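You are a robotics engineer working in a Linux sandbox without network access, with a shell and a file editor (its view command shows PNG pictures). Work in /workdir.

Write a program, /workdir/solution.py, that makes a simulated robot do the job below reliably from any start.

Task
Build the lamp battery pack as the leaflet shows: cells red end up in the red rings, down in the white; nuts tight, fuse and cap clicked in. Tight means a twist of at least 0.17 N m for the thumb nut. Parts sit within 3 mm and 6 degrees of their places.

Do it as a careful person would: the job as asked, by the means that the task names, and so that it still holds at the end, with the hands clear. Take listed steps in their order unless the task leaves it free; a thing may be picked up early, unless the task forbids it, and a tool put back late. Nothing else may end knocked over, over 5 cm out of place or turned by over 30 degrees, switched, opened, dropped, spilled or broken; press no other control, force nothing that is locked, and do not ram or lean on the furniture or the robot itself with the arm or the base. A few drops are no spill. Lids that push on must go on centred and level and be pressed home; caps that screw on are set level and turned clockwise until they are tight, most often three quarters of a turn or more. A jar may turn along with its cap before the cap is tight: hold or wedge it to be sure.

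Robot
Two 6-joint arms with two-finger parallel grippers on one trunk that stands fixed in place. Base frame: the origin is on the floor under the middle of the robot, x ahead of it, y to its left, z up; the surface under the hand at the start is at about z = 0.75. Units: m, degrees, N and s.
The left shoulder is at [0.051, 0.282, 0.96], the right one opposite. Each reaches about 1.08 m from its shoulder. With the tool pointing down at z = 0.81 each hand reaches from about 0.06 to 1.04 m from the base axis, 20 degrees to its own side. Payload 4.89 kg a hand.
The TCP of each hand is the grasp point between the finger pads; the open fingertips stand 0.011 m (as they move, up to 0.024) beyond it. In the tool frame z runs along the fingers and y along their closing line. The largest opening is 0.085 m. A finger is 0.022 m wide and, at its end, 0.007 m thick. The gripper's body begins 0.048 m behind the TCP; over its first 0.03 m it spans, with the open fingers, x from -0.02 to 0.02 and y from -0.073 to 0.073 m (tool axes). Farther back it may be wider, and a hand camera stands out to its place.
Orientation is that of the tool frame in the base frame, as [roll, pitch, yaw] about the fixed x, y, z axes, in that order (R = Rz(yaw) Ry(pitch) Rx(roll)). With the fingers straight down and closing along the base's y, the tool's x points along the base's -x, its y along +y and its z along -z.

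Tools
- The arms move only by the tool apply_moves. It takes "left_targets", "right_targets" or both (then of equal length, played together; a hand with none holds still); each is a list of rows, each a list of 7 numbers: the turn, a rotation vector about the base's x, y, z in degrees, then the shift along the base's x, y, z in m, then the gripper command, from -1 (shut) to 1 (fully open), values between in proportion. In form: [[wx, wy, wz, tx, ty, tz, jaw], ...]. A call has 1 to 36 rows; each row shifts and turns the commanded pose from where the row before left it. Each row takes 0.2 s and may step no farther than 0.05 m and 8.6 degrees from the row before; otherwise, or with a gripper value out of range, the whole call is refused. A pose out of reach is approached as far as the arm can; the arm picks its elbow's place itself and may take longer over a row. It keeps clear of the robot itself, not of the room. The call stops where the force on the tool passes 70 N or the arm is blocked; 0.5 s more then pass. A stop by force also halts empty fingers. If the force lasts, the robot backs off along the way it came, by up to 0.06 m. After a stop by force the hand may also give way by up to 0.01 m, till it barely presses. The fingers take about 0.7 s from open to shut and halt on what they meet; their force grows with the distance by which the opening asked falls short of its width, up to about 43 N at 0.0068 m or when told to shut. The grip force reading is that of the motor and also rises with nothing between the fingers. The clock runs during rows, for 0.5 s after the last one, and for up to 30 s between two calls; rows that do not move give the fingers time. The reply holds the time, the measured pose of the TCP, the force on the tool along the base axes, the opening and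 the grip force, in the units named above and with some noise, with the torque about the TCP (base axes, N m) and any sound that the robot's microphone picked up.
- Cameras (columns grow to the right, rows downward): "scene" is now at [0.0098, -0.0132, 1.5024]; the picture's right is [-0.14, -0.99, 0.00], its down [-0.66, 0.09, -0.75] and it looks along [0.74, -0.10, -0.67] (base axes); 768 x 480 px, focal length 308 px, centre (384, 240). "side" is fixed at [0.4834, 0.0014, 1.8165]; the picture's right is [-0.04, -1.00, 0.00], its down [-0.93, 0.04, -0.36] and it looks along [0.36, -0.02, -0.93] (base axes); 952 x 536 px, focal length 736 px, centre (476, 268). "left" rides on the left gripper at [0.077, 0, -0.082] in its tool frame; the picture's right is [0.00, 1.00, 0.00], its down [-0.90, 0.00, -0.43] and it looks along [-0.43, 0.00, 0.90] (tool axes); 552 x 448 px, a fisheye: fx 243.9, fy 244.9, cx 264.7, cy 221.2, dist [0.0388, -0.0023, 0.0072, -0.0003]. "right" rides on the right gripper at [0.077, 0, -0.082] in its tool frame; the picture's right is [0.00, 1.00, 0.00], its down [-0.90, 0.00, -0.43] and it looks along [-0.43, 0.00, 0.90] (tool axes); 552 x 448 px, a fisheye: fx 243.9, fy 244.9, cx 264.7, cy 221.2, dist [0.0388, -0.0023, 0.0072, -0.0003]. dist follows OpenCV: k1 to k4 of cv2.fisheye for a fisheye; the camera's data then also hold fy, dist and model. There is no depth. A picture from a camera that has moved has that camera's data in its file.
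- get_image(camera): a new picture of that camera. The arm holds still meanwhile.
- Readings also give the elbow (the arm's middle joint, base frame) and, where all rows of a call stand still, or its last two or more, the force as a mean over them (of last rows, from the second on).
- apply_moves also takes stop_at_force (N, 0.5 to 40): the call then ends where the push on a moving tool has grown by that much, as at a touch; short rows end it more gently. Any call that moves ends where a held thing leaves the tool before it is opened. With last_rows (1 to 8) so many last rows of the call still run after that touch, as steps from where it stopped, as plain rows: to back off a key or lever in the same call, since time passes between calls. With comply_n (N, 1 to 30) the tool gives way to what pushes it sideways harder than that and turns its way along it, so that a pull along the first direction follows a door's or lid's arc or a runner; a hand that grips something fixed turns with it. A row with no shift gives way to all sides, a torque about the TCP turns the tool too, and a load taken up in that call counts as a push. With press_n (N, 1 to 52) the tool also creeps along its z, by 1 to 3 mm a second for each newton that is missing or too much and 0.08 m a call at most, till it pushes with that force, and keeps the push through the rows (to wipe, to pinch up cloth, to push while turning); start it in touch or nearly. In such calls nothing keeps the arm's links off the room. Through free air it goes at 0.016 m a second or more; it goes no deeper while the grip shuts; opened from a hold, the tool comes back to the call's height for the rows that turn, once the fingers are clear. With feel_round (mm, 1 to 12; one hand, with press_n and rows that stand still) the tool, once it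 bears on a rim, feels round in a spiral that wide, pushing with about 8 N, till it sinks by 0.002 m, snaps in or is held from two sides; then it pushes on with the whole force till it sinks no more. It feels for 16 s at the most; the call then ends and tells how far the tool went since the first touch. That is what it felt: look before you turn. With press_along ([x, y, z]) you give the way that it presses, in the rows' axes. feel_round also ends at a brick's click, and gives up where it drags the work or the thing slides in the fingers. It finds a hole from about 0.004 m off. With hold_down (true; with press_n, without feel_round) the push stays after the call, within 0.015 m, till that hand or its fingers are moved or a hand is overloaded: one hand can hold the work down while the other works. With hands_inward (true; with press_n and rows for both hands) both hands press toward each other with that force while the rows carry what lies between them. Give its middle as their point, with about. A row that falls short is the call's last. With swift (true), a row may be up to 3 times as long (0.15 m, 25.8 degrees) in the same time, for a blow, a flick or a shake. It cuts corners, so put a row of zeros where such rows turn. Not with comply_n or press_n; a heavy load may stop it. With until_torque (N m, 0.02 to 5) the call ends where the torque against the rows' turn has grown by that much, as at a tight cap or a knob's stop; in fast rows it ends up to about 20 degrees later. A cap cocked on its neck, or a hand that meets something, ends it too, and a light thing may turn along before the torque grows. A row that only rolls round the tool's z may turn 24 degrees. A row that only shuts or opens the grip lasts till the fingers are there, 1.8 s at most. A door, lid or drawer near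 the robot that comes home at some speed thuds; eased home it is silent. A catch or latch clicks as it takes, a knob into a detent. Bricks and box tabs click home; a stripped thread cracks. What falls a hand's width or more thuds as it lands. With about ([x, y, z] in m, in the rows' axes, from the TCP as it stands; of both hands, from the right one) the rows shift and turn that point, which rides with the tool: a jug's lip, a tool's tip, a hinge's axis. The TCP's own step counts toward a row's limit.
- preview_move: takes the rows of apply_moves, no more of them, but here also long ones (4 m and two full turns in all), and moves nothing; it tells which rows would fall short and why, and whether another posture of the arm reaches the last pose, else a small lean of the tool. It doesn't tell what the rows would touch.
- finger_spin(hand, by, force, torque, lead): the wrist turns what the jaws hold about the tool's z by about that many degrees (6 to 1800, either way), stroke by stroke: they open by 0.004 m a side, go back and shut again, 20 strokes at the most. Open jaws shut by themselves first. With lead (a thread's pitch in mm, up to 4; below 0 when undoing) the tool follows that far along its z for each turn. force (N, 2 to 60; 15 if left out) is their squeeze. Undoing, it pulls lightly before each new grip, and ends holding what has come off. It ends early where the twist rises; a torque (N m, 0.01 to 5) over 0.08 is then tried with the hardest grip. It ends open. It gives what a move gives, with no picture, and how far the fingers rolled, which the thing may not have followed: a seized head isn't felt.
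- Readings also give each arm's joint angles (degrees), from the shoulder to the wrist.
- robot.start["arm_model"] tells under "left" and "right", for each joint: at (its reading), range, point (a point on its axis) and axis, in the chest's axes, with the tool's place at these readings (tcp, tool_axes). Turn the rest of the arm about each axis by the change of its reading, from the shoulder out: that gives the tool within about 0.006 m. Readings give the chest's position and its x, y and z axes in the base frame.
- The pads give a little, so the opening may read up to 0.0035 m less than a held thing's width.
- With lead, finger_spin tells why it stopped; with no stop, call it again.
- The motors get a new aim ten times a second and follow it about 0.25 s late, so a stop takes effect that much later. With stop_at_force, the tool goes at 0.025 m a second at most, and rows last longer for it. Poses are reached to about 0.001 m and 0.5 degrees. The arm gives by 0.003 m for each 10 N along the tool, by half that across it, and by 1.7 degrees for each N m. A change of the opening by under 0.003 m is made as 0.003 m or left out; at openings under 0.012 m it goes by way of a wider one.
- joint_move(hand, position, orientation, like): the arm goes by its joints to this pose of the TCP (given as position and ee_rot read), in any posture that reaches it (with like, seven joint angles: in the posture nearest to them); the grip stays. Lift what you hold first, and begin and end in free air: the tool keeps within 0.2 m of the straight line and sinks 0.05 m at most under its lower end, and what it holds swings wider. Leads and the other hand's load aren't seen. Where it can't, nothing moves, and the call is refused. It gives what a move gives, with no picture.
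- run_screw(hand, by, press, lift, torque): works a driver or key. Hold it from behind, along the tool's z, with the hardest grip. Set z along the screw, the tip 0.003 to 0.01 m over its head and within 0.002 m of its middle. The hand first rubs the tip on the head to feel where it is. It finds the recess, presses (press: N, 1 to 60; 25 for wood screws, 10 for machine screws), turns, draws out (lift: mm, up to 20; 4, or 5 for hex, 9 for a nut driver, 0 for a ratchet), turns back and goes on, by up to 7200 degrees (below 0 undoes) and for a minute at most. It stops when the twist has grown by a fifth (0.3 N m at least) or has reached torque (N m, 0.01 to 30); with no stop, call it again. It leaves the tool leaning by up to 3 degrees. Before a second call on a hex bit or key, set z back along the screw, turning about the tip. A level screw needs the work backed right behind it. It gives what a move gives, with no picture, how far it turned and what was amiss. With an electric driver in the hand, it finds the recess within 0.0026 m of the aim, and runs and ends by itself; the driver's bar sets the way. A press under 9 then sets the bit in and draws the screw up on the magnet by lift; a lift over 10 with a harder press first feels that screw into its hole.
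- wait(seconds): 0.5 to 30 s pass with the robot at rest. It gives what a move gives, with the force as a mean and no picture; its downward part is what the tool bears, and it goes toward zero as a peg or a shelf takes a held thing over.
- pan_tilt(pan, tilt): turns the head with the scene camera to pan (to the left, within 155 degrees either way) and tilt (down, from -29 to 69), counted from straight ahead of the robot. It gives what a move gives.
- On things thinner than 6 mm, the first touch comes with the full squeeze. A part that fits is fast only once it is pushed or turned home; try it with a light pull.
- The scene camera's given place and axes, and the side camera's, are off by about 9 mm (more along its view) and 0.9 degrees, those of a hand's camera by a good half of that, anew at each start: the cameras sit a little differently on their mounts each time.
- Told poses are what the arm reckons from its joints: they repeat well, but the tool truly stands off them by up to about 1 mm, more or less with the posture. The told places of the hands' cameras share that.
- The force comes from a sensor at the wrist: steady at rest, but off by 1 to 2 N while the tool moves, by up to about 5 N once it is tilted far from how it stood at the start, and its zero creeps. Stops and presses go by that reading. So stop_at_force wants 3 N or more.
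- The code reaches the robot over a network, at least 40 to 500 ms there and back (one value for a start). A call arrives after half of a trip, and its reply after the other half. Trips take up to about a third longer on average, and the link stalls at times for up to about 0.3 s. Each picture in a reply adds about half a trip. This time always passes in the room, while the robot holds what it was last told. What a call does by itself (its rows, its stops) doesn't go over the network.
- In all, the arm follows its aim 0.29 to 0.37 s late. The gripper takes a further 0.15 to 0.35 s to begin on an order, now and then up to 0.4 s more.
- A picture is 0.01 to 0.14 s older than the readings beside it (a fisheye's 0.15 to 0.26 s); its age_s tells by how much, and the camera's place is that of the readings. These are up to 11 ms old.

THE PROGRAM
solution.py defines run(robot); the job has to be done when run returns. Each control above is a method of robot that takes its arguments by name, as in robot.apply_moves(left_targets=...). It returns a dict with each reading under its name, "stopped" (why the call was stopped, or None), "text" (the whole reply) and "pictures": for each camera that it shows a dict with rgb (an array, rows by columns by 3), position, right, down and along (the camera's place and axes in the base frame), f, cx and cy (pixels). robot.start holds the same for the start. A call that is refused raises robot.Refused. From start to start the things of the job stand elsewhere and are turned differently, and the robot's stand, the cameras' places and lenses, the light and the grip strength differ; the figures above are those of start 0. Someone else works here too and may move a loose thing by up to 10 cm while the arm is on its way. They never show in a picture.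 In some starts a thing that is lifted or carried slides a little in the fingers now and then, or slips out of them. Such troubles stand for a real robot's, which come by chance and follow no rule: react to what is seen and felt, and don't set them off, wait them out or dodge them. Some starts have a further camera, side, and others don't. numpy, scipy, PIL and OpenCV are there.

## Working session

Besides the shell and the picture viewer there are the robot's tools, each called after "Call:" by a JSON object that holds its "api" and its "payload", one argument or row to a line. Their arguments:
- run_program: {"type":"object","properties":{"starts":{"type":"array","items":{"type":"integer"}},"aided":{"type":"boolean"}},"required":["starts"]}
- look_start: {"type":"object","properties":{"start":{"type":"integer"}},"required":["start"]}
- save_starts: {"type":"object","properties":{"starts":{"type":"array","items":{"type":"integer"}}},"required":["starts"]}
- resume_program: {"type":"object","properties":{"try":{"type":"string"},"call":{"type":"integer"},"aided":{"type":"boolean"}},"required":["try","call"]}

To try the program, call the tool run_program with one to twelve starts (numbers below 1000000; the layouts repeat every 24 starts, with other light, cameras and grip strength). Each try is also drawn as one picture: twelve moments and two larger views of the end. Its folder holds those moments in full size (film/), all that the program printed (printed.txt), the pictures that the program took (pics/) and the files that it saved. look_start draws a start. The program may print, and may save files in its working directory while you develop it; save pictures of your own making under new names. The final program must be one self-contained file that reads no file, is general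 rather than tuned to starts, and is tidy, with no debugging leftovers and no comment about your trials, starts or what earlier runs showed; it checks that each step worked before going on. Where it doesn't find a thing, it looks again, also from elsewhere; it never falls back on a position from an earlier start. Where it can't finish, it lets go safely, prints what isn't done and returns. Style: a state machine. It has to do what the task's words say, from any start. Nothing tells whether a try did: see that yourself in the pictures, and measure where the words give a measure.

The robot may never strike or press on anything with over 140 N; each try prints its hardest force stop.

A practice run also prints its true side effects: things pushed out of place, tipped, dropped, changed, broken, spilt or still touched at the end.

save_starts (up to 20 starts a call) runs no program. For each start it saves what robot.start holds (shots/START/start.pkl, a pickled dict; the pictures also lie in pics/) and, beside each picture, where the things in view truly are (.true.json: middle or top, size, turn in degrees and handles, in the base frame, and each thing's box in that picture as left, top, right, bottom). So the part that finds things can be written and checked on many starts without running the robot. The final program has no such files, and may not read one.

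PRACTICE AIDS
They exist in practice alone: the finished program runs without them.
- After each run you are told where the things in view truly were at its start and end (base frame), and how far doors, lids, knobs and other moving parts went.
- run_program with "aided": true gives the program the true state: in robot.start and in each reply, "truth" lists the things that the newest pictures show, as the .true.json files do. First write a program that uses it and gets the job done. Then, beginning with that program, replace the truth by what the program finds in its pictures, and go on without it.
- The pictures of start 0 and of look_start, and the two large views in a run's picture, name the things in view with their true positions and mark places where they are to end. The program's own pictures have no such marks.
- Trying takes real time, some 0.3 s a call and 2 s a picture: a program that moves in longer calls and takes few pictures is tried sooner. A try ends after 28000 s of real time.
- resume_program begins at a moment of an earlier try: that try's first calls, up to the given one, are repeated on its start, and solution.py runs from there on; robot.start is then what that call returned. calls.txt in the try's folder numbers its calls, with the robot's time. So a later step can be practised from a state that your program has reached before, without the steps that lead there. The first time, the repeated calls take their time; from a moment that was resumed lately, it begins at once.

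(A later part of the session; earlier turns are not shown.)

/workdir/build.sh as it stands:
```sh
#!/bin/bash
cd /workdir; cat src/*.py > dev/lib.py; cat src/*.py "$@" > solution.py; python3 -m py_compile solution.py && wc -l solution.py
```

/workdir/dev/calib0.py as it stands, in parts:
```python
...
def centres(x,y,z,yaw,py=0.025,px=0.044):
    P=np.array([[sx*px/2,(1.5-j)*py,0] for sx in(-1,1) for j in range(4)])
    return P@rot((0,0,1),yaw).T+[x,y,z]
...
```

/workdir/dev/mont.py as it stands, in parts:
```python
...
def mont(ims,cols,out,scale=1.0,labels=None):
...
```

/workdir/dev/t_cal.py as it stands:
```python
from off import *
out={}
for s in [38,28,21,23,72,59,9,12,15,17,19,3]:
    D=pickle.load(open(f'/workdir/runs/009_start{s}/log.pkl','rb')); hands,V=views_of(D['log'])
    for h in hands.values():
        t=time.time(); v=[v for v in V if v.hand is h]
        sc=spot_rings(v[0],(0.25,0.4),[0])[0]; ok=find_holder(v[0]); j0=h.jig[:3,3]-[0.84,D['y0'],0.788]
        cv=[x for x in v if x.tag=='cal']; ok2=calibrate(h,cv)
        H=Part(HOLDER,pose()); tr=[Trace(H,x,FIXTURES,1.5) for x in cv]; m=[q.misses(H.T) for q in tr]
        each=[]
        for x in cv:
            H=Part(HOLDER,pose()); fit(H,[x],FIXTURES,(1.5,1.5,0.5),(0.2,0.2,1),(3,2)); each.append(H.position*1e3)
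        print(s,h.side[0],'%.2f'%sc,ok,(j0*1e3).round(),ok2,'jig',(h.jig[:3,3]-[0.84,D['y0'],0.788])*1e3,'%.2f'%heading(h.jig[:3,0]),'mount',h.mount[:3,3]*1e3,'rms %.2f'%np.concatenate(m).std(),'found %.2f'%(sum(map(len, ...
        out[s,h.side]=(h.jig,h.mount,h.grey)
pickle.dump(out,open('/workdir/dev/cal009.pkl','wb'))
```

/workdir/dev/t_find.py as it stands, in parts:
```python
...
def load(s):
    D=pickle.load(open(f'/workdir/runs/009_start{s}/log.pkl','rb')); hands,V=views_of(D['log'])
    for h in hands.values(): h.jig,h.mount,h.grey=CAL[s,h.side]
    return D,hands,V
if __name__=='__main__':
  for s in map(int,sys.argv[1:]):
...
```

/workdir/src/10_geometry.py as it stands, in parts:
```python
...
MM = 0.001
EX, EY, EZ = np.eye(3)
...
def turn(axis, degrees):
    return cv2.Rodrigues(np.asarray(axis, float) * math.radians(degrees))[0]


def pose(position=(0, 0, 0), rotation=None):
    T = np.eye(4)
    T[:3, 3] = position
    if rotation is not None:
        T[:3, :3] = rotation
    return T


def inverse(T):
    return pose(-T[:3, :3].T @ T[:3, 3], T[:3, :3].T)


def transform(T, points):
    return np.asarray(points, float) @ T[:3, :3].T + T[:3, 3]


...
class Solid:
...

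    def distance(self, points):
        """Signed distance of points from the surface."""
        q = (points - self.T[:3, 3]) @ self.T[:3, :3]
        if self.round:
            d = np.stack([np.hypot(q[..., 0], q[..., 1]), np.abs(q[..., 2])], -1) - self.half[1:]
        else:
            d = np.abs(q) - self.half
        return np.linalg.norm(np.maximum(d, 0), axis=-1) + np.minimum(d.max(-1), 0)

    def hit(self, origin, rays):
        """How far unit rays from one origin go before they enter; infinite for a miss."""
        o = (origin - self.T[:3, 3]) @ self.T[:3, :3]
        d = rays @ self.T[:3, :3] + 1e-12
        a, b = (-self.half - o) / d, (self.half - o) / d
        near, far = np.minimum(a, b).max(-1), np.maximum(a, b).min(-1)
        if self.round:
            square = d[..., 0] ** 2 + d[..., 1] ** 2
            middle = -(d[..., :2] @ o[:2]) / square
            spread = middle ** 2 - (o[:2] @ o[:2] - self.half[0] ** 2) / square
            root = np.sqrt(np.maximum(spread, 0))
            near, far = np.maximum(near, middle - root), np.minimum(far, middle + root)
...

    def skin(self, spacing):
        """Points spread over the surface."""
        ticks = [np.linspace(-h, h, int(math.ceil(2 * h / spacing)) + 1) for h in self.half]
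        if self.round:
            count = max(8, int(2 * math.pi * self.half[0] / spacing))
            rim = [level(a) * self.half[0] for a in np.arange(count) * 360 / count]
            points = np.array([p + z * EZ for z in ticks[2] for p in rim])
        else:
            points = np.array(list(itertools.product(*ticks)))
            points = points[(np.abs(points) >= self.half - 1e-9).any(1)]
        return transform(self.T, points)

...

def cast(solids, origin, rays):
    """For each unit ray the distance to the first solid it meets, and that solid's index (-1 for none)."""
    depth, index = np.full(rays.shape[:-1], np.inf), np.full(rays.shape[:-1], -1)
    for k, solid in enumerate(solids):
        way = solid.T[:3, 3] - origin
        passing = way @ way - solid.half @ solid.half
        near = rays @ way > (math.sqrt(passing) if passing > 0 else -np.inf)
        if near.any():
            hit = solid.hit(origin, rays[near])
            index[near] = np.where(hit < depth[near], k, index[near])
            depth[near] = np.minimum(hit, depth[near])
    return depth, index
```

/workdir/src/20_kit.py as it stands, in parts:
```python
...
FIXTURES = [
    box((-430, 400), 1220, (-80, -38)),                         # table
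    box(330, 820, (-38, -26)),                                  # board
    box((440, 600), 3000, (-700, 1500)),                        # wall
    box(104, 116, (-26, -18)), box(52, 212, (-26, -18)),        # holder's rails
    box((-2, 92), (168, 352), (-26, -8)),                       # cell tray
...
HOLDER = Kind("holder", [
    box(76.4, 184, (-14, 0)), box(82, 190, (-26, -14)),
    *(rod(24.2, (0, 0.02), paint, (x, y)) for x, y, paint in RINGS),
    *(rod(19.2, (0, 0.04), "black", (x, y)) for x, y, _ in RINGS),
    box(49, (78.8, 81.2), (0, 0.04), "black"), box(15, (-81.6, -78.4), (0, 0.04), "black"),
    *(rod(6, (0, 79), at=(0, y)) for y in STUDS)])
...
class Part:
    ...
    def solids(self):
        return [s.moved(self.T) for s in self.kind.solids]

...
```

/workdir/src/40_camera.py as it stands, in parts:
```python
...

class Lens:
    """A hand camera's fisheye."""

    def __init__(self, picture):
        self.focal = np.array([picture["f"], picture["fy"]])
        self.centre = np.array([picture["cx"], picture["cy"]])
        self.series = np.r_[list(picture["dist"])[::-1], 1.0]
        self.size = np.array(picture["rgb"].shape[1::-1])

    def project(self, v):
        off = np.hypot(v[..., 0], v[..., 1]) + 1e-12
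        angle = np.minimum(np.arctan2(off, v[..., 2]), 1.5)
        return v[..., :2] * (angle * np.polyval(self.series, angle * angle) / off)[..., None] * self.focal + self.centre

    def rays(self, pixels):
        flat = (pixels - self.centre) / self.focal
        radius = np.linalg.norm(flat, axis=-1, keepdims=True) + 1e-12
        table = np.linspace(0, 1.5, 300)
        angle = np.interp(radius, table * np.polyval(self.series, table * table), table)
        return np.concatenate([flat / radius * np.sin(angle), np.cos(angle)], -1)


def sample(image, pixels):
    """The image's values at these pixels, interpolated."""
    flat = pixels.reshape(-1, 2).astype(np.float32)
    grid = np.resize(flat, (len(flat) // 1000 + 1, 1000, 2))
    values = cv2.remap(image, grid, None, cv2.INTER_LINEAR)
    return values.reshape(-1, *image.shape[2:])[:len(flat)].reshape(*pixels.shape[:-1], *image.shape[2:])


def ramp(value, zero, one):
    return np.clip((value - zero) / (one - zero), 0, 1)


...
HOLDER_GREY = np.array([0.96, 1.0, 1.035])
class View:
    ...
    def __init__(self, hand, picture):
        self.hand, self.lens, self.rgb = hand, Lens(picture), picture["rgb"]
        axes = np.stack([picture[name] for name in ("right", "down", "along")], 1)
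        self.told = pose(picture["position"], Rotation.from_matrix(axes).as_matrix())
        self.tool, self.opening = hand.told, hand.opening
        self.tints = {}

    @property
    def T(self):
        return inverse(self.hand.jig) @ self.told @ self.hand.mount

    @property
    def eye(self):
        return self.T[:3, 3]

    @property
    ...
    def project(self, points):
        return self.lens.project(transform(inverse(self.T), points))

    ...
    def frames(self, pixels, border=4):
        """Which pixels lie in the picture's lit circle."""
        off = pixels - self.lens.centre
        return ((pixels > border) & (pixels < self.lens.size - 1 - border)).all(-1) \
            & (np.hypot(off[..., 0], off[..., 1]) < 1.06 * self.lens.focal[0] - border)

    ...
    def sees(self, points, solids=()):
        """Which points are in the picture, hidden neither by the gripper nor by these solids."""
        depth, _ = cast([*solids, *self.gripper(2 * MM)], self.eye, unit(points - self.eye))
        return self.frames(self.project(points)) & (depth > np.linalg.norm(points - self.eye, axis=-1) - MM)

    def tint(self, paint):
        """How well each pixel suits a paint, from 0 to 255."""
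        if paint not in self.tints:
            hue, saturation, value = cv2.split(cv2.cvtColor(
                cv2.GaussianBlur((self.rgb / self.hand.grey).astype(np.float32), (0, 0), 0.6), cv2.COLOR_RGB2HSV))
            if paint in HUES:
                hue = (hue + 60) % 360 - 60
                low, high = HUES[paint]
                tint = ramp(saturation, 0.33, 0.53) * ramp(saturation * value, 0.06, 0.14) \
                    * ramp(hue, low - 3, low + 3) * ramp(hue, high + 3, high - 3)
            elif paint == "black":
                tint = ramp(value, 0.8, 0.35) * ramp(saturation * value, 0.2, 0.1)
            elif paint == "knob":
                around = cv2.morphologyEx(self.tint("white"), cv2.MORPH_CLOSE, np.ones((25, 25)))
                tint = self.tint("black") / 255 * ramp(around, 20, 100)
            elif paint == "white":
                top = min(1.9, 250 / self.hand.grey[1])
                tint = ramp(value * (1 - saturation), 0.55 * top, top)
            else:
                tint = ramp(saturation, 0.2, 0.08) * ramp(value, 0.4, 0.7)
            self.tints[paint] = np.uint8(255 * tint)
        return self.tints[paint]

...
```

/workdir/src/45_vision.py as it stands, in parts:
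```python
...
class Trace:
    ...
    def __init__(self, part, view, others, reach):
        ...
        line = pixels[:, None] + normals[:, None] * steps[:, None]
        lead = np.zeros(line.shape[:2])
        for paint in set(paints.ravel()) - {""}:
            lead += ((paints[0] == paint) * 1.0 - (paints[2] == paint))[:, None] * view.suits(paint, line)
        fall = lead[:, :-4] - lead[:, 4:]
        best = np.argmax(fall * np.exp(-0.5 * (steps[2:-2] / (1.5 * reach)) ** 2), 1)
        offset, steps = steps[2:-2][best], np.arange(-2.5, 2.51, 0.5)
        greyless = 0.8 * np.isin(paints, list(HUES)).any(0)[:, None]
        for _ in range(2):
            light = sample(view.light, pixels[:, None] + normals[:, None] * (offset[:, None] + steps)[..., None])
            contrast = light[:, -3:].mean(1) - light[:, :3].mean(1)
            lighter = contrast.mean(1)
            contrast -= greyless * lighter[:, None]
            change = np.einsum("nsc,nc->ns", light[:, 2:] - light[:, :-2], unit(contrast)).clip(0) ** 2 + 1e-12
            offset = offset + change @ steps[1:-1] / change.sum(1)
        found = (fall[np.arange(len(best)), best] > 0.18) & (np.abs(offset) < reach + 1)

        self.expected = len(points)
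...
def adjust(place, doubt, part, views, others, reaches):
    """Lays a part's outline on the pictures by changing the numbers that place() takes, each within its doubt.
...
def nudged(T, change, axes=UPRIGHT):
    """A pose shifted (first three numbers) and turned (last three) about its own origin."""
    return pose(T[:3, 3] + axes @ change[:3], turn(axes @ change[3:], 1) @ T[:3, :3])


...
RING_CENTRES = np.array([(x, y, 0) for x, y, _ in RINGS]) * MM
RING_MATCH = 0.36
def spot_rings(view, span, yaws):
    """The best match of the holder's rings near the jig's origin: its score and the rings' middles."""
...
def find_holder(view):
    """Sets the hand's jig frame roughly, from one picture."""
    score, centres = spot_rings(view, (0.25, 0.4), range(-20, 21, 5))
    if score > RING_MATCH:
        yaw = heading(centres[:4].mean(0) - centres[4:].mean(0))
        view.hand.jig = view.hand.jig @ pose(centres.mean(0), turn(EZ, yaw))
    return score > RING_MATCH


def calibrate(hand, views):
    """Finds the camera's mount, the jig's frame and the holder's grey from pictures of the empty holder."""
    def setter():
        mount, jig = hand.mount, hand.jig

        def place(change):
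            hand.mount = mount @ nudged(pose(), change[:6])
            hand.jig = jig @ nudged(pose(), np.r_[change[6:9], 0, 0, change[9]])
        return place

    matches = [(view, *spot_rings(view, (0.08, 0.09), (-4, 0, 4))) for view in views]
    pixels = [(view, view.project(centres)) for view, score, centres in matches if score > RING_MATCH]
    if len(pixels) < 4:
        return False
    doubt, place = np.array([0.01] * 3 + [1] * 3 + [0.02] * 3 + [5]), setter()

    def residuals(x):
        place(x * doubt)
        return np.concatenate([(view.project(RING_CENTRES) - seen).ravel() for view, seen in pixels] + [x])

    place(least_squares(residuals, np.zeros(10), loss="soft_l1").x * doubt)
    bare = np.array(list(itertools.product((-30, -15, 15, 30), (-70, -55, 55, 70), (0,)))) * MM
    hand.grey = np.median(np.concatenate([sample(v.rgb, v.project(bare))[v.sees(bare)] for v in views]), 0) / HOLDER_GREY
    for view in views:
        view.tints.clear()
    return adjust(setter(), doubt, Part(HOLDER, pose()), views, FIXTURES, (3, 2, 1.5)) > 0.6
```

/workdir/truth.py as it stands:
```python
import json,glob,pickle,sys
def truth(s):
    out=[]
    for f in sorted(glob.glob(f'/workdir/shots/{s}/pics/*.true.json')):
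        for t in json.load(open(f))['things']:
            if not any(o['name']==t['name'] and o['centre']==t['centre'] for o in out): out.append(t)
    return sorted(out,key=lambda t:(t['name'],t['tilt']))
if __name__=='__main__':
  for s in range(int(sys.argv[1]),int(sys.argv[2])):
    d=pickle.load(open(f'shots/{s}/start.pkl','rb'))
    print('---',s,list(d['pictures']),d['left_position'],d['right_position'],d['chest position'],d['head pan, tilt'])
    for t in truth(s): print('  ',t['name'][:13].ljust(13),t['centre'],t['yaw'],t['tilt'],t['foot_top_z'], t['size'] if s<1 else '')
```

View /workdir/start0/pics/000_side.png

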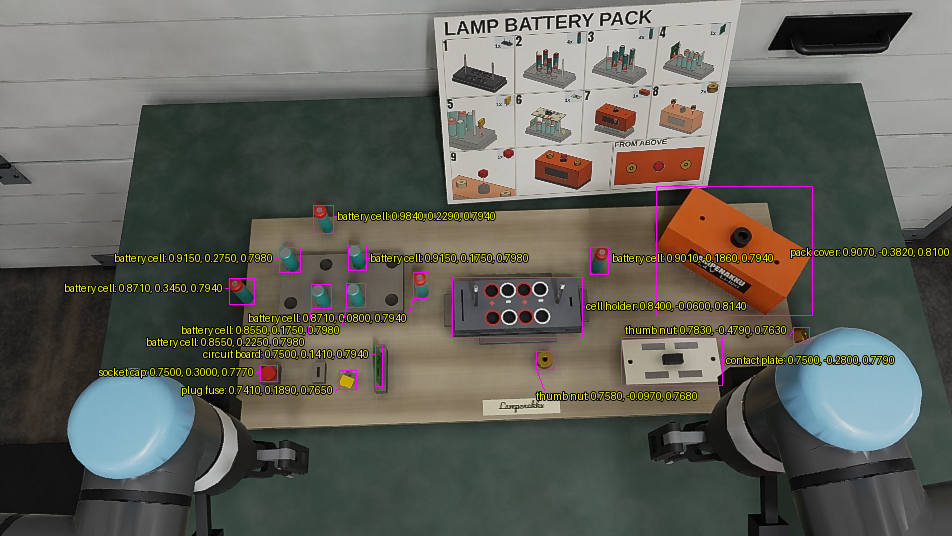

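```bash
cd /workdir; cat > dev/lay.py <<'E'
import sys; sys.path.insert(0,'/workdir')
from truth import truth
for s in map(int,sys.argv[1:]):
    T=truth(s); y0=[t for t in T if t['name']=='contact plate'][0]['centre'][1]+0.22
    f=lambda t:'%d,%d'%(round((t['centre'][0]-.84)*1e3),round((t['centre'][1]-y0)*1e3))
    out=[f'{s} y0={y0*1e3:.0f}']
    for t in T:
        z=round((t['centre'][2]-.788)*1e3); n=t['name']
        if n=='battery cell':
            if z in(10,11): continue
            out.append('c'+f(t)+('' if (z in(6,7) and t['tilt']<5) else f",{z}t{t['tilt']:.0f}y{t['yaw']:.0f}"))
        if n=='plug fuse': out.append('F'+f(t)+f",{z}y{t['yaw']:.0f}"+('' if abs(t['tilt']-90)<3 else f"t{t['tilt']}"))
        if n=='thumb nut': out.append('N'+f(t)+f",{z}"+('' if t['tilt']<3 else f"t{t['tilt']:.0f}"))
        if n=='pack cover': out.append('C'+f(t)+f"y{t['yaw']:.0f}")
    out.append('tray'+str(sorted({round(t['tilt']) for t in T if t['name']=='battery cell' and round((t['centre'][2]-.788)*1e3) in(10,11)})))
    print(' '.join(out))
E
python3 dev/lay.py $(seq 0 23)
```

```text
0 y0=-60 c61,-126 c144,289 c31,140 c31,405 C67,-322y-127 F-99,249,-23y-23 N-82,-37,-20 N-57,-419,-25t41 tray[180]
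1 y0=-10 c125,-118 c131,282 c-29,393 C97,-252y74 F-117,25,-23y27 N-233,-296,-32 N-5,-400,-20 tray[0, 180]
2 y0=40 c115,23 c162,263 c52,159 c-34,406 C131,-313y163 F-143,5,-23y-23 N-88,-387,-20 N-15,-251,-20 tray[180]
3 y0=-110 c95,115 c-48,144 c17,387 C106,-259y-117 F-163,101,-23y53 N-263,-268,-32 N-19,-224,-20 tray[0, 180]
4 y0=-110 c85,133 c152,280 c22,153 c-32,349 C137,-296y-176 F-210,251,-35y154 N-214,-122,-32 N-4,-292,-20 tray[180]
5 y0=-110 c159,201 c52,-127 c10,367 C97,-304y-26 F-147,437,-35y-90 N-112,-97,-20 N-37,-340,-20 tray[0, 180]
6 y0=-60 c39,-147 c118,254 c-30,162 c-21,344 C70,-270y-90 F-161,106,-23y172 N-294,-77,-32 N-13,-326,-20 tray[180]
7 y0=-10 c113,128 c132,314 c-30,174 c55,375 C132,-323y-140 F-67,273,-23y16 N-226,-251,-32 N-55,-379,-20 tray[180]
8 y0=-10 c99,156 c139,264 c-15,186 c-13,322 C164,-294y-178 F-185,404,-35y158 N-120,-70,-20 N-3,-252,-20 tray[180]
9 y0=-110 c143,16 c23,131 c-50,369 c217,252,-29t90y64 C96,-295y89 F-155,291,-23y134 N-133,-60,-20 N-60,-427,-26t90 tray[180]
10 y0=-60 c105,162 c119,306 c43,387 C24,-375y93 F-203,220,-35y58 N-149,-53,-20 N176,-247,-26t38 tray[0, 180]
11 y0=-160 c136,140 c122,285 c4,119 c-38,353 C70,-270y-90 F-190,34,-35y59 N-30,-323,-20 N-114,-424,-26t90 tray[180]
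12 y0=-110 c34,130 c-21,337 c194,-82,-10t50y-91 c211,284,-29t90y-89 C86,-255y-40 F-179,355,-35y3 N-155,-190,-20 N17,-386,-20 tray[180]
13 y0=-60 c75,5 c120,312 c20,136 c-36,340 C27,-289y95 F-158,406,-23y67 N-89,-36,-20 N164,-287,-20 tray[180]
14 y0=-10 c163,12 c28,159 c-55,318 C33,-407y152 F-152,133,-23y177 N-137,-82,-20 N-9,-287,-20 tray[0, 180]
15 y0=-60 c111,147 c141,291 c-23,162 c29,453,-29t90y-173 C127,-274y78 F-143,283,-23y-66 N-40,-401,-20 N-124,-421,-26t90 tray[180]
16 y0=-160 c108,-3 c104,271 c19,126 c-42,378 C61,-224y6 F-135,391,-23y86 N-287,-112,-32 N-30,-316,-20 tray[180]
17 y0=-160 c155,-93 c156,301 c-35,143 c39,464,-29t90y155 C81,-379y-163 F-187,81,-35y-176 N-163,-85,-20 N125,-258,-20 tray[180]
18 y0=40 c83,49 c174,311,-6t0y-58 c-8,149 c21,393 C105,-344y174 F-142,-8,-23y-124 N-183,-388,-32 N-26,-288,-20 tray[180]
19 y0=-10 c105,75 c122,281 c41,128 c55,455,-29t90y175 C76,-355y-91 F-70,125,-23y-126 N-160,-192,-20 N-5,-255,-20 tray[180]
20 y0=-60 c89,-1 c-38,189 c-30,381 C62,-340y-108 F-132,335,-23y-49 N-225,-147,-32 N-55,-340,-20 tray[0, 180]
21 y0=-110 c121,104 c152,269 c-40,186 c16,380 C70,-270y-90 F-61,4,-18y-156t98 N-80,-58,-20 N54,-395,-20 tray[180]
22 y0=-60 c110,110 c125,279 c30,157 c53,372 C54,-369y78 F-178,393,-35y47 N-83,-123,-20 N91,-226,-20 tray[180]
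23 y0=-160 c154,154 c146,275 c9,141 c34,459,-29t90y-178 C98,-367y27 F-184,388,-35y114 N-233,-105,-32 N-46,-400,-20 tray[180]
```

```bash
cd /workdir/dev; cat > /tmp/v.py <<'E'
from t_find import *
D,hands,V=load(12)
mont([v.rgb for v in V if v.tag!='cal'],5,'/workdir/pics/a.png',0.6)
E
cp /tmp/v.py v.py; python3 v.py
```

```text
(no output)
```

View /workdir/pics/a.png

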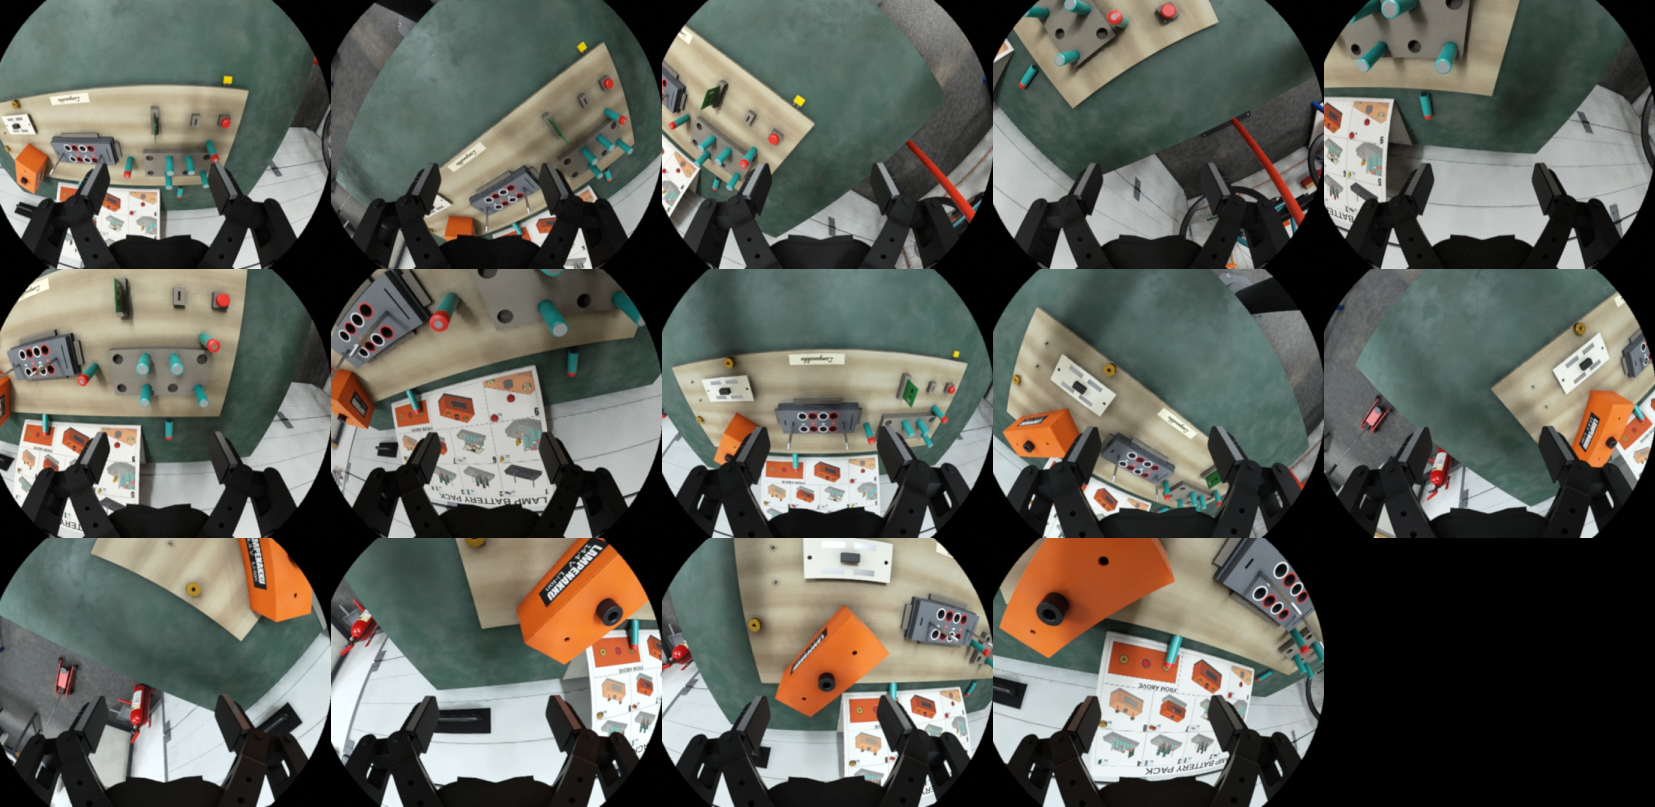

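```bash
cd /workdir; ./build.sh; cd dev; python3 -m cProfile -o /tmp/p.out t_find.py 3 > /tmp/o.txt; tail -1 /tmp/o.txt; grep contact /tmp/o.txt; python3 -c "
import pstats; pstats.Stats('/tmp/p.out').sort_stats('cumtime').print_stats(32)" | tail -36 | cut -c1-130
```

```text
961 solution.py
3 14 leaflet (array([183., 115., -34.]), array([-0. , -2.2,  0.1])) 4s 94s ['cell [62.8 90.9  5.6] tilt 180/0', 'cell [-0.9  0.1  1.9] tilt 0/0', 'circuit board [ 0.1  0.2 -0.3] tilt 179/2', 'MISSING contact plate']
    contact plate [ 194.4 -179.6  -37.8] 0 -169 0.0 0.05 sunk 7
    contact plate [ 186.2 -175.8  -33.8] 0 -222 0.0 0.06 sunk 7
    contact plate [ 180.1 -172.7  -30.4] 0 -147 0.0 0.07 sunk 7
    contact plate [-136.1  570.9   20.1] 0 -927 0.0 0.05  3
3 14 leaflet (array([183., 115., -34.]), array([-0. , -2.2,  0.1])) 4s 94s ['cell [62.8 90.9  5.6] tilt 180/0', 'cell [-0.9  0.1  1.9] tilt 0/0', 'circuit board [ 0.1  0.2 -0.3] tilt 179/2', 'MISSING contact plate']

   ncalls  tottime  percall  cumtime  percall filename:lineno(function)
    532/1    0.012    0.000  100.137  100.137 {built-in method builtins.exec}
        1    0.004    0.004  100.137  100.137 t_find.py:1(<module>)
        1    4.456    4.456   94.070   94.070 /workdir/dev/lib.py:731(discover)
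       19    0.004    0.000   50.159    2.640 /workdir/dev/lib.py:712(identify)
       54    0.002    0.000   27.397    0.507 /workdir/dev/lib.py:571(fit)
       54    0.061    0.001   27.391    0.507 /workdir/dev/lib.py:545(adjust)
     3118   13.455    0.004   26.806    0.009 /workdir/dev/lib.py:179(cast)
       53    0.001    0.000   25.057    0.473 /workdir/dev/lib.py:704(refit)
    78742    0.267    0.000   23.963    0.000 /workdir/dev/lib.py:443(project)
    20308    0.024    0.000   23.050    0.001 {built-in method builtins.sorted}
      700    0.314    0.000   21.425    0.031 /workdir/dev/lib.py:460(sees)
       70    0.169    0.002   19.480    0.278 /workdir/dev/lib.py:671(climb)
      154    0.008    0.000   17.479    0.114 /workdir/dev/lib.py:684(guesses)
      345    0.272    0.001   17.228    0.050 /workdir/dev/lib.py:690(score)
    78742   11.819    0.000   15.940    0.000 /workdir/dev/lib.py:391(project)
   434721   15.720    0.000   15.720    0.000 {method 'reduce' of 'numpy.ufunc' objects}
     1146    1.233    0.001   13.485    0.012 /workdir/dev/lib.py:498(__init__)
    28757    4.652    0.000   11.959    0.000 /workdir/dev/lib.py:108(hit)
    10067    1.079    0.000   11.503    0.001 /workdir/dev/lib.py:555(residuals)
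    71675    0.722    0.000    9.209    0.000 /workdir/dev/lib.py:540(misses)
```

```bash
cd /workdir/dev; grep -v "^$" /tmp/o.txt | head -42; cat > v.py <<'E'
from t_find import *
D,hands,V=load(3)
mont([v.rgb for v in V if v.tag!='cal'][:7]+[V[1].rgb],4,'/workdir/pics/a.png',0.7)
E
python3 v.py
```

```text
   leaflet [183.1 115.2 -33.6] [-0.03 -2.23  0.13] 0.5947136563876652
    cover [ 105.9 -259.    13.8] 0 79030 0.89 0.9  7
    cell [ 14.6 284.9  11.2] 180 1949 0.81 0.74  7
    cell [ 14.2 284.8  24.3] 0 526 0.85 0.51  7
    cell [ 14.2 284.8   1.6] 178 1330 0.84 0.52 sunk 7
    cell [ 14.5 234.9  11.6] 180 2092 0.82 0.73  7
    cell [ 14.4 234.5  24.6] 0 1184 0.86 0.57  7
    cell [ 14.3 234.5   1.4] 179 1663 0.84 0.57 sunk 7
    cell [ 74.9 235.   11. ] 180 3238 0.84 0.77  7
    cell [ 74.9 235.1  24.1] 1 905 0.87 0.55  7
    cell [ 74.9 234.9   3.9] 180 2574 0.86 0.58  7
    cell [ 95.  115.    6.7] 0 4191 0.73 0.94  7
    cell [ 95.  115.    6.7] 0 4204 0.73 0.94  7
    cell [115.2 114.1  -9.1] 85 -2117 0.46 0.18  7
    cell [ 74.4 335.   11.7] 180 1610 0.71 0.7  7
    cell [ 73.9 334.7  24.4] 0 -87 0.76 0.51  7
    cell [ 73.9 334.6   2.4] 179 1050 0.72 0.48 sunk 7
    cell [ 74.7 285.2  10.7] 0 3487 0.77 0.84  7
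    cell [ 74.8 285.1  -3.5] 179 915 0.73 0.47 sunk 7
    cell [ 75.1 285.3  -2.2] 153 31 0.67 0.34 sunk 7
    cell [ 16.3 386.9   7.9] 0 1829 0.6 0.84  7
    cell [ 16.4 386.9  -5. ] 179 -445 0.56 0.52 sunk 7
    cell [ 14.3 384.5  -5.3] 158 -710 0.57 0.38 sunk 7
    cell [-48.  143.8   6.3] 0 2453 0.41 0.78  7
    cell [-48.  143.8   6.3] 0 2456 0.41 0.78  7
    cell [-44.9 136.4 -12.7] 108 -5954 0.19 0.09 sunk 7
    cell [ 16.2 386.3   8.3] 1 1228 0.68 0.89  5
    cell [ 16.4 387.   -4.4] 180 -87 0.18 0.87 sunk 5
    cell [ 13.2 384.   -3.9] 160 -9 0.67 0.46 sunk 5
    circuit board [-89.9 201.2   5.8] 1 1931 0.54 0.63  7
    circuit board [-89.9 201.2   5.7] 179 1928 0.54 0.63  7
    circuit board [-91.8 208.2  -1.2] 150 -1006 0.56 0.14 sunk 7
    socket cap [-90.4 360.   -9.3] 180 1667 0.98 0.81  7
    socket cap [-90.6 359.9  -6. ] 0 1682 0.92 0.86  7
    socket cap [-90.3 360.1  -8.8] 153 1647 0.96 0.7  7
    fuse [ -18.8 -223.   -14.5] 90 570 0.79 0.31  7
    fuse [ -18.  -219.4  -15.5] 0 675 0.82 0.39 sunk 7
    fuse [ -17.4 -222.5  -20. ] 57 753 0.88 0.33 sunk 7
    thumb nut [ -18.8 -223.8  -19.5] 0 998 0.75 0.74  7
    thumb nut [ -18.8 -223.8  -19.5] 180 998 0.75 0.74  7
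    thumb nut [ -18.7 -223.8  -19.6] 3 1010 0.75 0.72  7
    fuse [-159.4  102.   -22.9] 90 1169 0.79 0.67  7
```

View /workdir/pics/a.png

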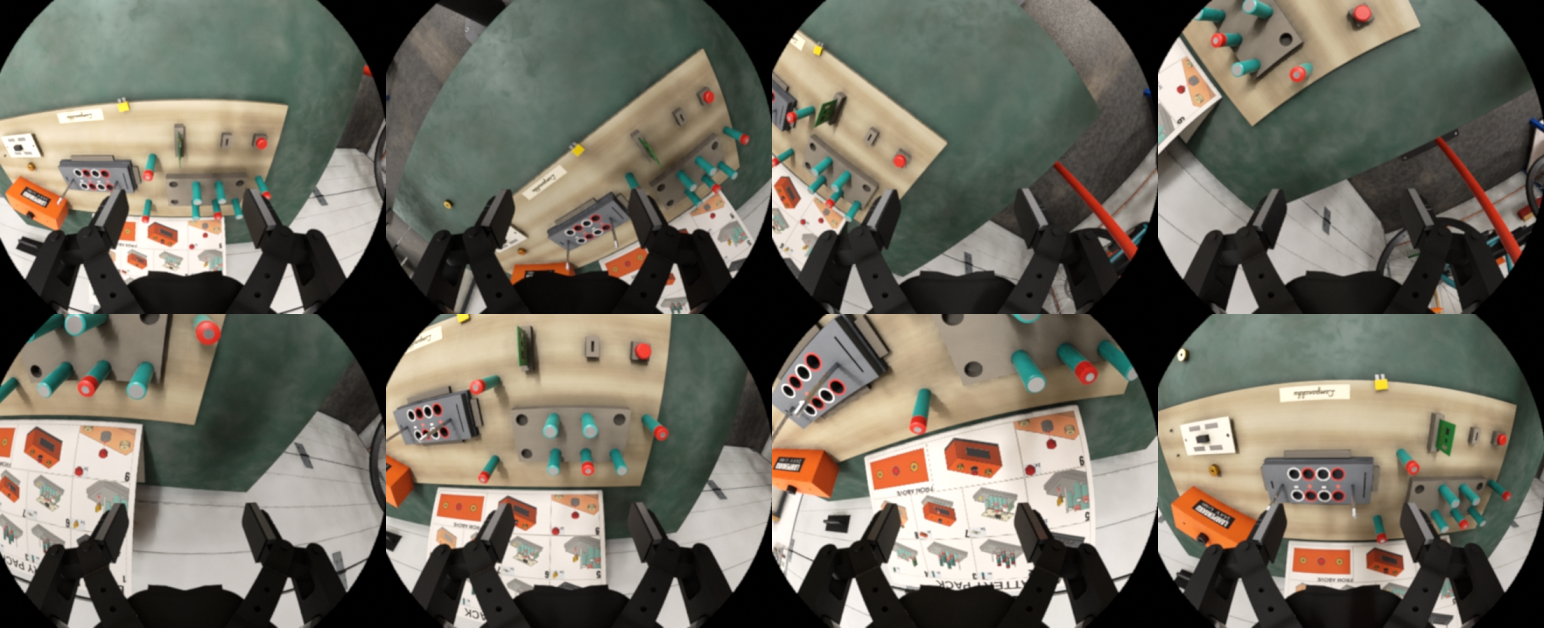

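```bash
cd /workdir; python3 - <<'E'
import re
p='src/10_geometry.py'; s=open(p).read()
a=s.index('    def distance(self, points):'); b=s.index('    def skin(self')
s=s[:a]+'''    def distance(self, points):
        """Signed distance of points from the surface."""
        x, y, z = np.abs(self.T[:3, :3].T @ (points - self.T[:3, 3]).T)
        gaps = [np.hypot(x, y) - self.half[0]] if self.round else [x - self.half[0], y - self.half[1]]
        gaps = np.array(gaps + [z - self.half[2]])
        return np.sqrt((np.maximum(gaps, 0) ** 2).sum(0)) + np.minimum(gaps.max(0), 0)

    def hit(self, origin, rays):
        """How far unit rays from one origin go before they enter; infinite for a miss."""
        o = (origin - self.T[:3, 3]) @ self.T[:3, :3]
        d = self.T[:3, :3].T @ rays.T + 1e-12
        middle, spread = -o[:, None] / d, self.half[:, None] / np.abs(d)
        if self.round:
            square = d[0] ** 2 + d[1] ** 2
            middle[:2] = -(o[:2] @ d[:2]) / square
            spread[:2] = np.sqrt(np.maximum(middle[0] ** 2 - (o[:2] @ o[:2] - self.half[0] ** 2) / square, 0))
        near, far = (middle - spread).max(0), (middle + spread).min(0)
        return np.where((near < far) & (near > 0), near, np.inf)

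'''+s[b:]
a=s.index('def cast(')
s=s[:a]+'''def cast(solids, origin, rays):
    """For each unit ray the distance to the first solid it meets, and that solid's index (-1 for none)."""
    shape, rays = rays.shape[:-1], rays.reshape(-1, 3)
    depth, index = np.full(len(rays), np.inf), np.full(len(rays), -1)
    ways = np.array([solid.T[:3, 3] for solid in solids]) - origin
    passing = (ways ** 2).sum(1) - np.array([solid.half @ solid.half for solid in solids])
    close = ways @ rays.T > np.where(passing > 0, np.sqrt(np.abs(passing)), -np.inf)[:, None]
    for k in np.flatnonzero(close.any(1)):
        near = np.flatnonzero(close[k])
        hit = solids[k].hit(origin, rays[near])
        first = hit < depth[near]
        depth[near[first]], index[near[first]] = hit[first], k
    return depth.reshape(shape), index.reshape(shape)


'''
s=s.replace('''def pose(position=(0, 0, 0), rotation=None):
    T = np.eye(4)''','''def pose(position=(0, 0, 0), rotation=None):
    T = np.identity(4)''')
open(p,'w').write(s)

p='src/40_camera.py'; s=open(p).read()
a=s.index('class Lens:'); b=s.index('def sample(')
s=s[:a]+'''class Lens:
    """A hand camera's fisheye."""

    def __init__(self, picture):
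        self.focal = np.array([picture["f"], picture["fy"]])
        self.centre = np.array([picture["cx"], picture["cy"]])
        self.size = np.array(picture["rgb"].shape[1::-1])
        self.dist = [float(k) for k in picture["dist"]]
        self.angles = np.linspace(0, 1.5, 300)
        self.radii = self.radius(self.angles)

    def radius(self, angle):
        (k1, k2, k3, k4), square = self.dist, angle * angle
        return angle * (1 + square * (k1 + square * (k2 + square * (k3 + square * k4))))

    def project(self, v):
        x, y, z = v[..., 0], v[..., 1], v[..., 2]
        off = np.sqrt(x * x + y * y) + 1e-12
        scale = self.radius(np.minimum(np.arctan2(off, z), 1.5)) / off
        return np.stack([x * scale * self.focal[0] + self.centre[0], y * scale * self.focal[1] + self.centre[1]], -1)

    def rays(self, pixels):
        flat = (pixels - self.centre) / self.focal
        radius = np.hypot(flat[..., :1], flat[..., 1:]) + 1e-12
        angle = np.interp(radius, self.radii, self.angles)
        return np.concatenate([flat / radius * np.sin(angle), np.cos(angle)], -1)


'''+s[b:]
s=s.replace('''        self.tints = {}

    @property
    def T(self):
        return inverse(self.hand.jig) @ self.told @ self.hand.mount

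    @property
    def eye(self):
        return self.T[:3, 3]
''','''        self.settle()

    def settle(self):
        """Takes over the hand's present calibration."""
        self.T = inverse(self.hand.jig) @ self.told @ self.hand.mount
        self.eye, self.back, self.tints = self.T[:3, 3], inverse(self.T), {}
''').replace("transform(inverse(self.T), points))","transform(self.back, points))")
s=s.replace('''        off = pixels - self.lens.centre
        return ((pixels > border) & (pixels < self.lens.size - 1 - border)).all(-1) \\
            & (np.hypot(off[..., 0], off[..., 1]) < 1.06 * self.lens.focal[0] - border)''','''        x, y, lens = pixels[..., 0], pixels[..., 1], self.lens
        return (np.minimum(x, y) > border) & (x < lens.size[0] - 1 - border) & (y < lens.size[1] - 1 - border) \\
            & ((x - lens.centre[0]) ** 2 + (y - lens.centre[1]) ** 2 < (1.06 * lens.focal[0] - border) ** 2)''')
s=s.replace('''                tint = self.tint("black") / 255 * ramp(around, 20, 100)''','''                tint = ramp(value, 0.7, 0.4) * ramp(around, 30, 120)''')
open(p,'w').write(s)

p='src/45_vision.py'; s=open(p).read()
s=s.replace('''        for _ in range(2):
            light = sample(view.light, pixels''','''        picture = view.light
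        for _ in range(2):
            light = sample(picture, pixels''')
s=s.replace('''        view.hand.jig = view.hand.jig @ pose(centres.mean(0), turn(EZ, yaw))
''','''        view.hand.jig = view.hand.jig @ pose(centres.mean(0), turn(EZ, yaw))
        view.settle()
''')
a=s.index('def calibrate(')
s=s[:a]+'''def calibrate(hand, views):
    """Finds the camera's mount, the jig's frame and the holder's grey from pictures of the empty holder."""
    def setter():
        mount, jig = hand.mount, hand.jig

        def place(change):
            hand.mount = mount @ nudged(pose(), change[:6])
            hand.jig = jig @ nudged(pose(), np.r_[change[6:9], 0, 0, change[9]])
            for view in views:
                view.settle()
        return place

    matches = [(view, *spot_rings(view, (0.08, 0.09), (-4, 0, 4))) for view in views]
    pixels = [(view, view.project(centres)) for view, score, centres in matches if score > RING_MATCH]
    if len(pixels) < 4:
        return False
    doubt, place = np.array([0.01] * 3 + [1] * 3 + [0.02, 0.02, 0.05 * MM, 5]), setter()

    def residuals(x):
        place(x * doubt)
        return np.concatenate([(view.project(RING_CENTRES) - seen).ravel() for view, seen in pixels] + [x])

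    x = least_squares(residuals, np.zeros(10), loss="soft_l1").x
    bare = np.array(list(itertools.product((-30, -15, 15, 30), (-70, -55, 55, 70), (0,)))) * MM
    hand.grey = np.median(np.concatenate([sample(v.rgb, v.project(bare))[v.sees(bare)] for v in views]), 0) / HOLDER_GREY
    place(x * doubt)
    return adjust(setter(), doubt, Part(HOLDER, pose()), views, FIXTURES, (3, 2, 1.5)) > 0.6


'''
open(p,'w').write(s)

p='dev/t_find.py'; s=open(p).read()
s=s.replace("CAL[s,h.side]\n","CAL[s,h.side]\n    for v in V: v.settle()\n")
open(p,'w').write(s)
p='dev/t_cal.py'; s=open(p).read()
s=s.replace("cv=[x for x in v if x.tag=='cal'];","cv=[x for x in v if x.tag=='cal']; [x.settle() for x in cv];")
s=s.replace("print(s,h.side[0],'%.2f'%sc,ok,(j0*1e3).round(),ok2","print(s,h.side[0],ok2").replace(",'%.1fs'%(time.time()-t))",")")
open(p,'w').write(s)
E
./build.sh; cd dev; time python3 t_cal.py | cut -c1-150
```

```text
964 solution.py
38 l True jig [-0.08  0.59 -0.03] -0.10 mount [ 3.07  3.64 -8.51] rms 0.41 found 0.98 each [0.15 0.15 0.09]
38 r True jig [-0.18  0.03 -0.02] -0.06 mount [ 3.77 -1.13 -3.71] rms 0.83 found 0.88 each [0.08 0.14 0.05]
28 l True jig [ 0.65 -0.25 -0.02] -0.04 mount [-0.09 -0.74  2.35] rms 0.36 found 0.99 each [0.09 0.11 0.09]
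28 r True jig [ 0.26 -0.06 -0.03] -0.12 mount [ 4.36 -1.37  4.36] rms 0.33 found 0.99 each [0.06 0.12 0.11]
21 l True jig [-0.34 -0.74  0.01] -0.12 mount [-4.99 -1.9  -7.5 ] rms 0.37 found 0.99 each [0.1  0.07 0.12]
21 r True jig [ 0.03 -0.15 -0.01] 0.05 mount [ 0.66 -2.88  8.18] rms 0.30 found 0.98 each [0.06 0.06 0.06]
23 l True jig [ 0.12 -0.02  0.  ] -0.03 mount [-0.58  1.4  -2.63] rms 0.47 found 0.96 each [0.08 0.11 0.15]
23 r True jig [-0.11 -0.11 -0.03] -0.38 mount [ 0.55 -3.99 -2.25] rms 0.38 found 1.00 each [0.12 0.1  0.13]
72 l True jig [ 0.58 -0.78  0.04] -0.43 mount [ 4.33 -1.1  -3.27] rms 0.34 found 0.99 each [0.12 0.11 0.11]
72 r True jig [ 0.14 -0.03  0.01] -0.43 mount [  4.67   2.02 -13.17] rms 0.39 found 0.98 each [0.07 0.06 0.12]
59 l True jig [-1.09  0.29 -0.  ] -0.08 mount [ -2.12   0.77 -13.53] rms 0.41 found 1.00 each [0.07 0.1  0.09]
59 r True jig [-0.43  0.43 -0.02] -0.23 mount [-2.36 -3.47 -4.23] rms 0.35 found 0.99 each [0.16 0.08 0.08]
9 l True jig [0.34 1.21 0.02] -0.06 mount [ 1.89 -7.38  4.13] rms 0.43 found 0.96 each [0.1  0.09 0.11]
9 r True jig [ 0.07  0.12 -0.04] 0.04 mount [0.23 0.37 4.78] rms 0.37 found 0.99 each [0.08 0.19 0.07]
12 l True jig [-0.13  0.37  0.02] -0.04 mount [ 0.54 -2.18 -0.83] rms 0.40 found 0.98 each [0.08 0.14 0.11]
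12 r True jig [-0.31  0.56 -0.  ] -0.08 mount [-1.76  3.86  9.03] rms 0.33 found 0.97 each [0.14 0.06 0.08]
15 l True jig [-0.37  0.37  0.01] -0.26 mount [ 5.56  1.3  -0.82] rms 0.35 found 0.99 each [0.07 0.06 0.05]
15 r True jig [-0.71  0.03 -0.06] 0.07 mount [ 2.77 -5.55 -0.64] rms 0.45 found 0.94 each [0.1  0.19 0.08]
17 l True jig [0.63 0.24 0.01] 0.06 mount [ 0.49 -0.01 -0.62] rms 0.53 found 0.95 each [0.07 0.12 0.12]
17 r True jig [ 0.27 -0.44 -0.05] -0.14 mount [  0.8    1.87 -11.52] rms 0.39 found 0.99 each [0.19 0.14 0.11]
19 l True jig [0.31 0.03 0.02] 0.00 mount [0.94 7.59 6.33] rms 0.46 found 0.94 each [0.06 0.1  0.07]
19 r True jig [ 0.01  0.01 -0.01] -0.05 mount [2.04 7.52 5.05] rms 0.35 found 0.97 each [0.07 0.11 0.08]
3 l True jig [-0.31 -1.36 -0.01] -0.12 mount [ 0.22 -1.76 -2.3 ] rms 0.46 found 0.96 each [0.08 0.11 0.07]
3 r True jig [-0.18 -0.32 -0.04] -0.14 mount [ 3.91  0.39 10.8 ] rms 0.33 found 0.99 each [0.14 0.1  0.09]
real	2m38.759s
user	2m48.706s
sys	0m4.915s
```

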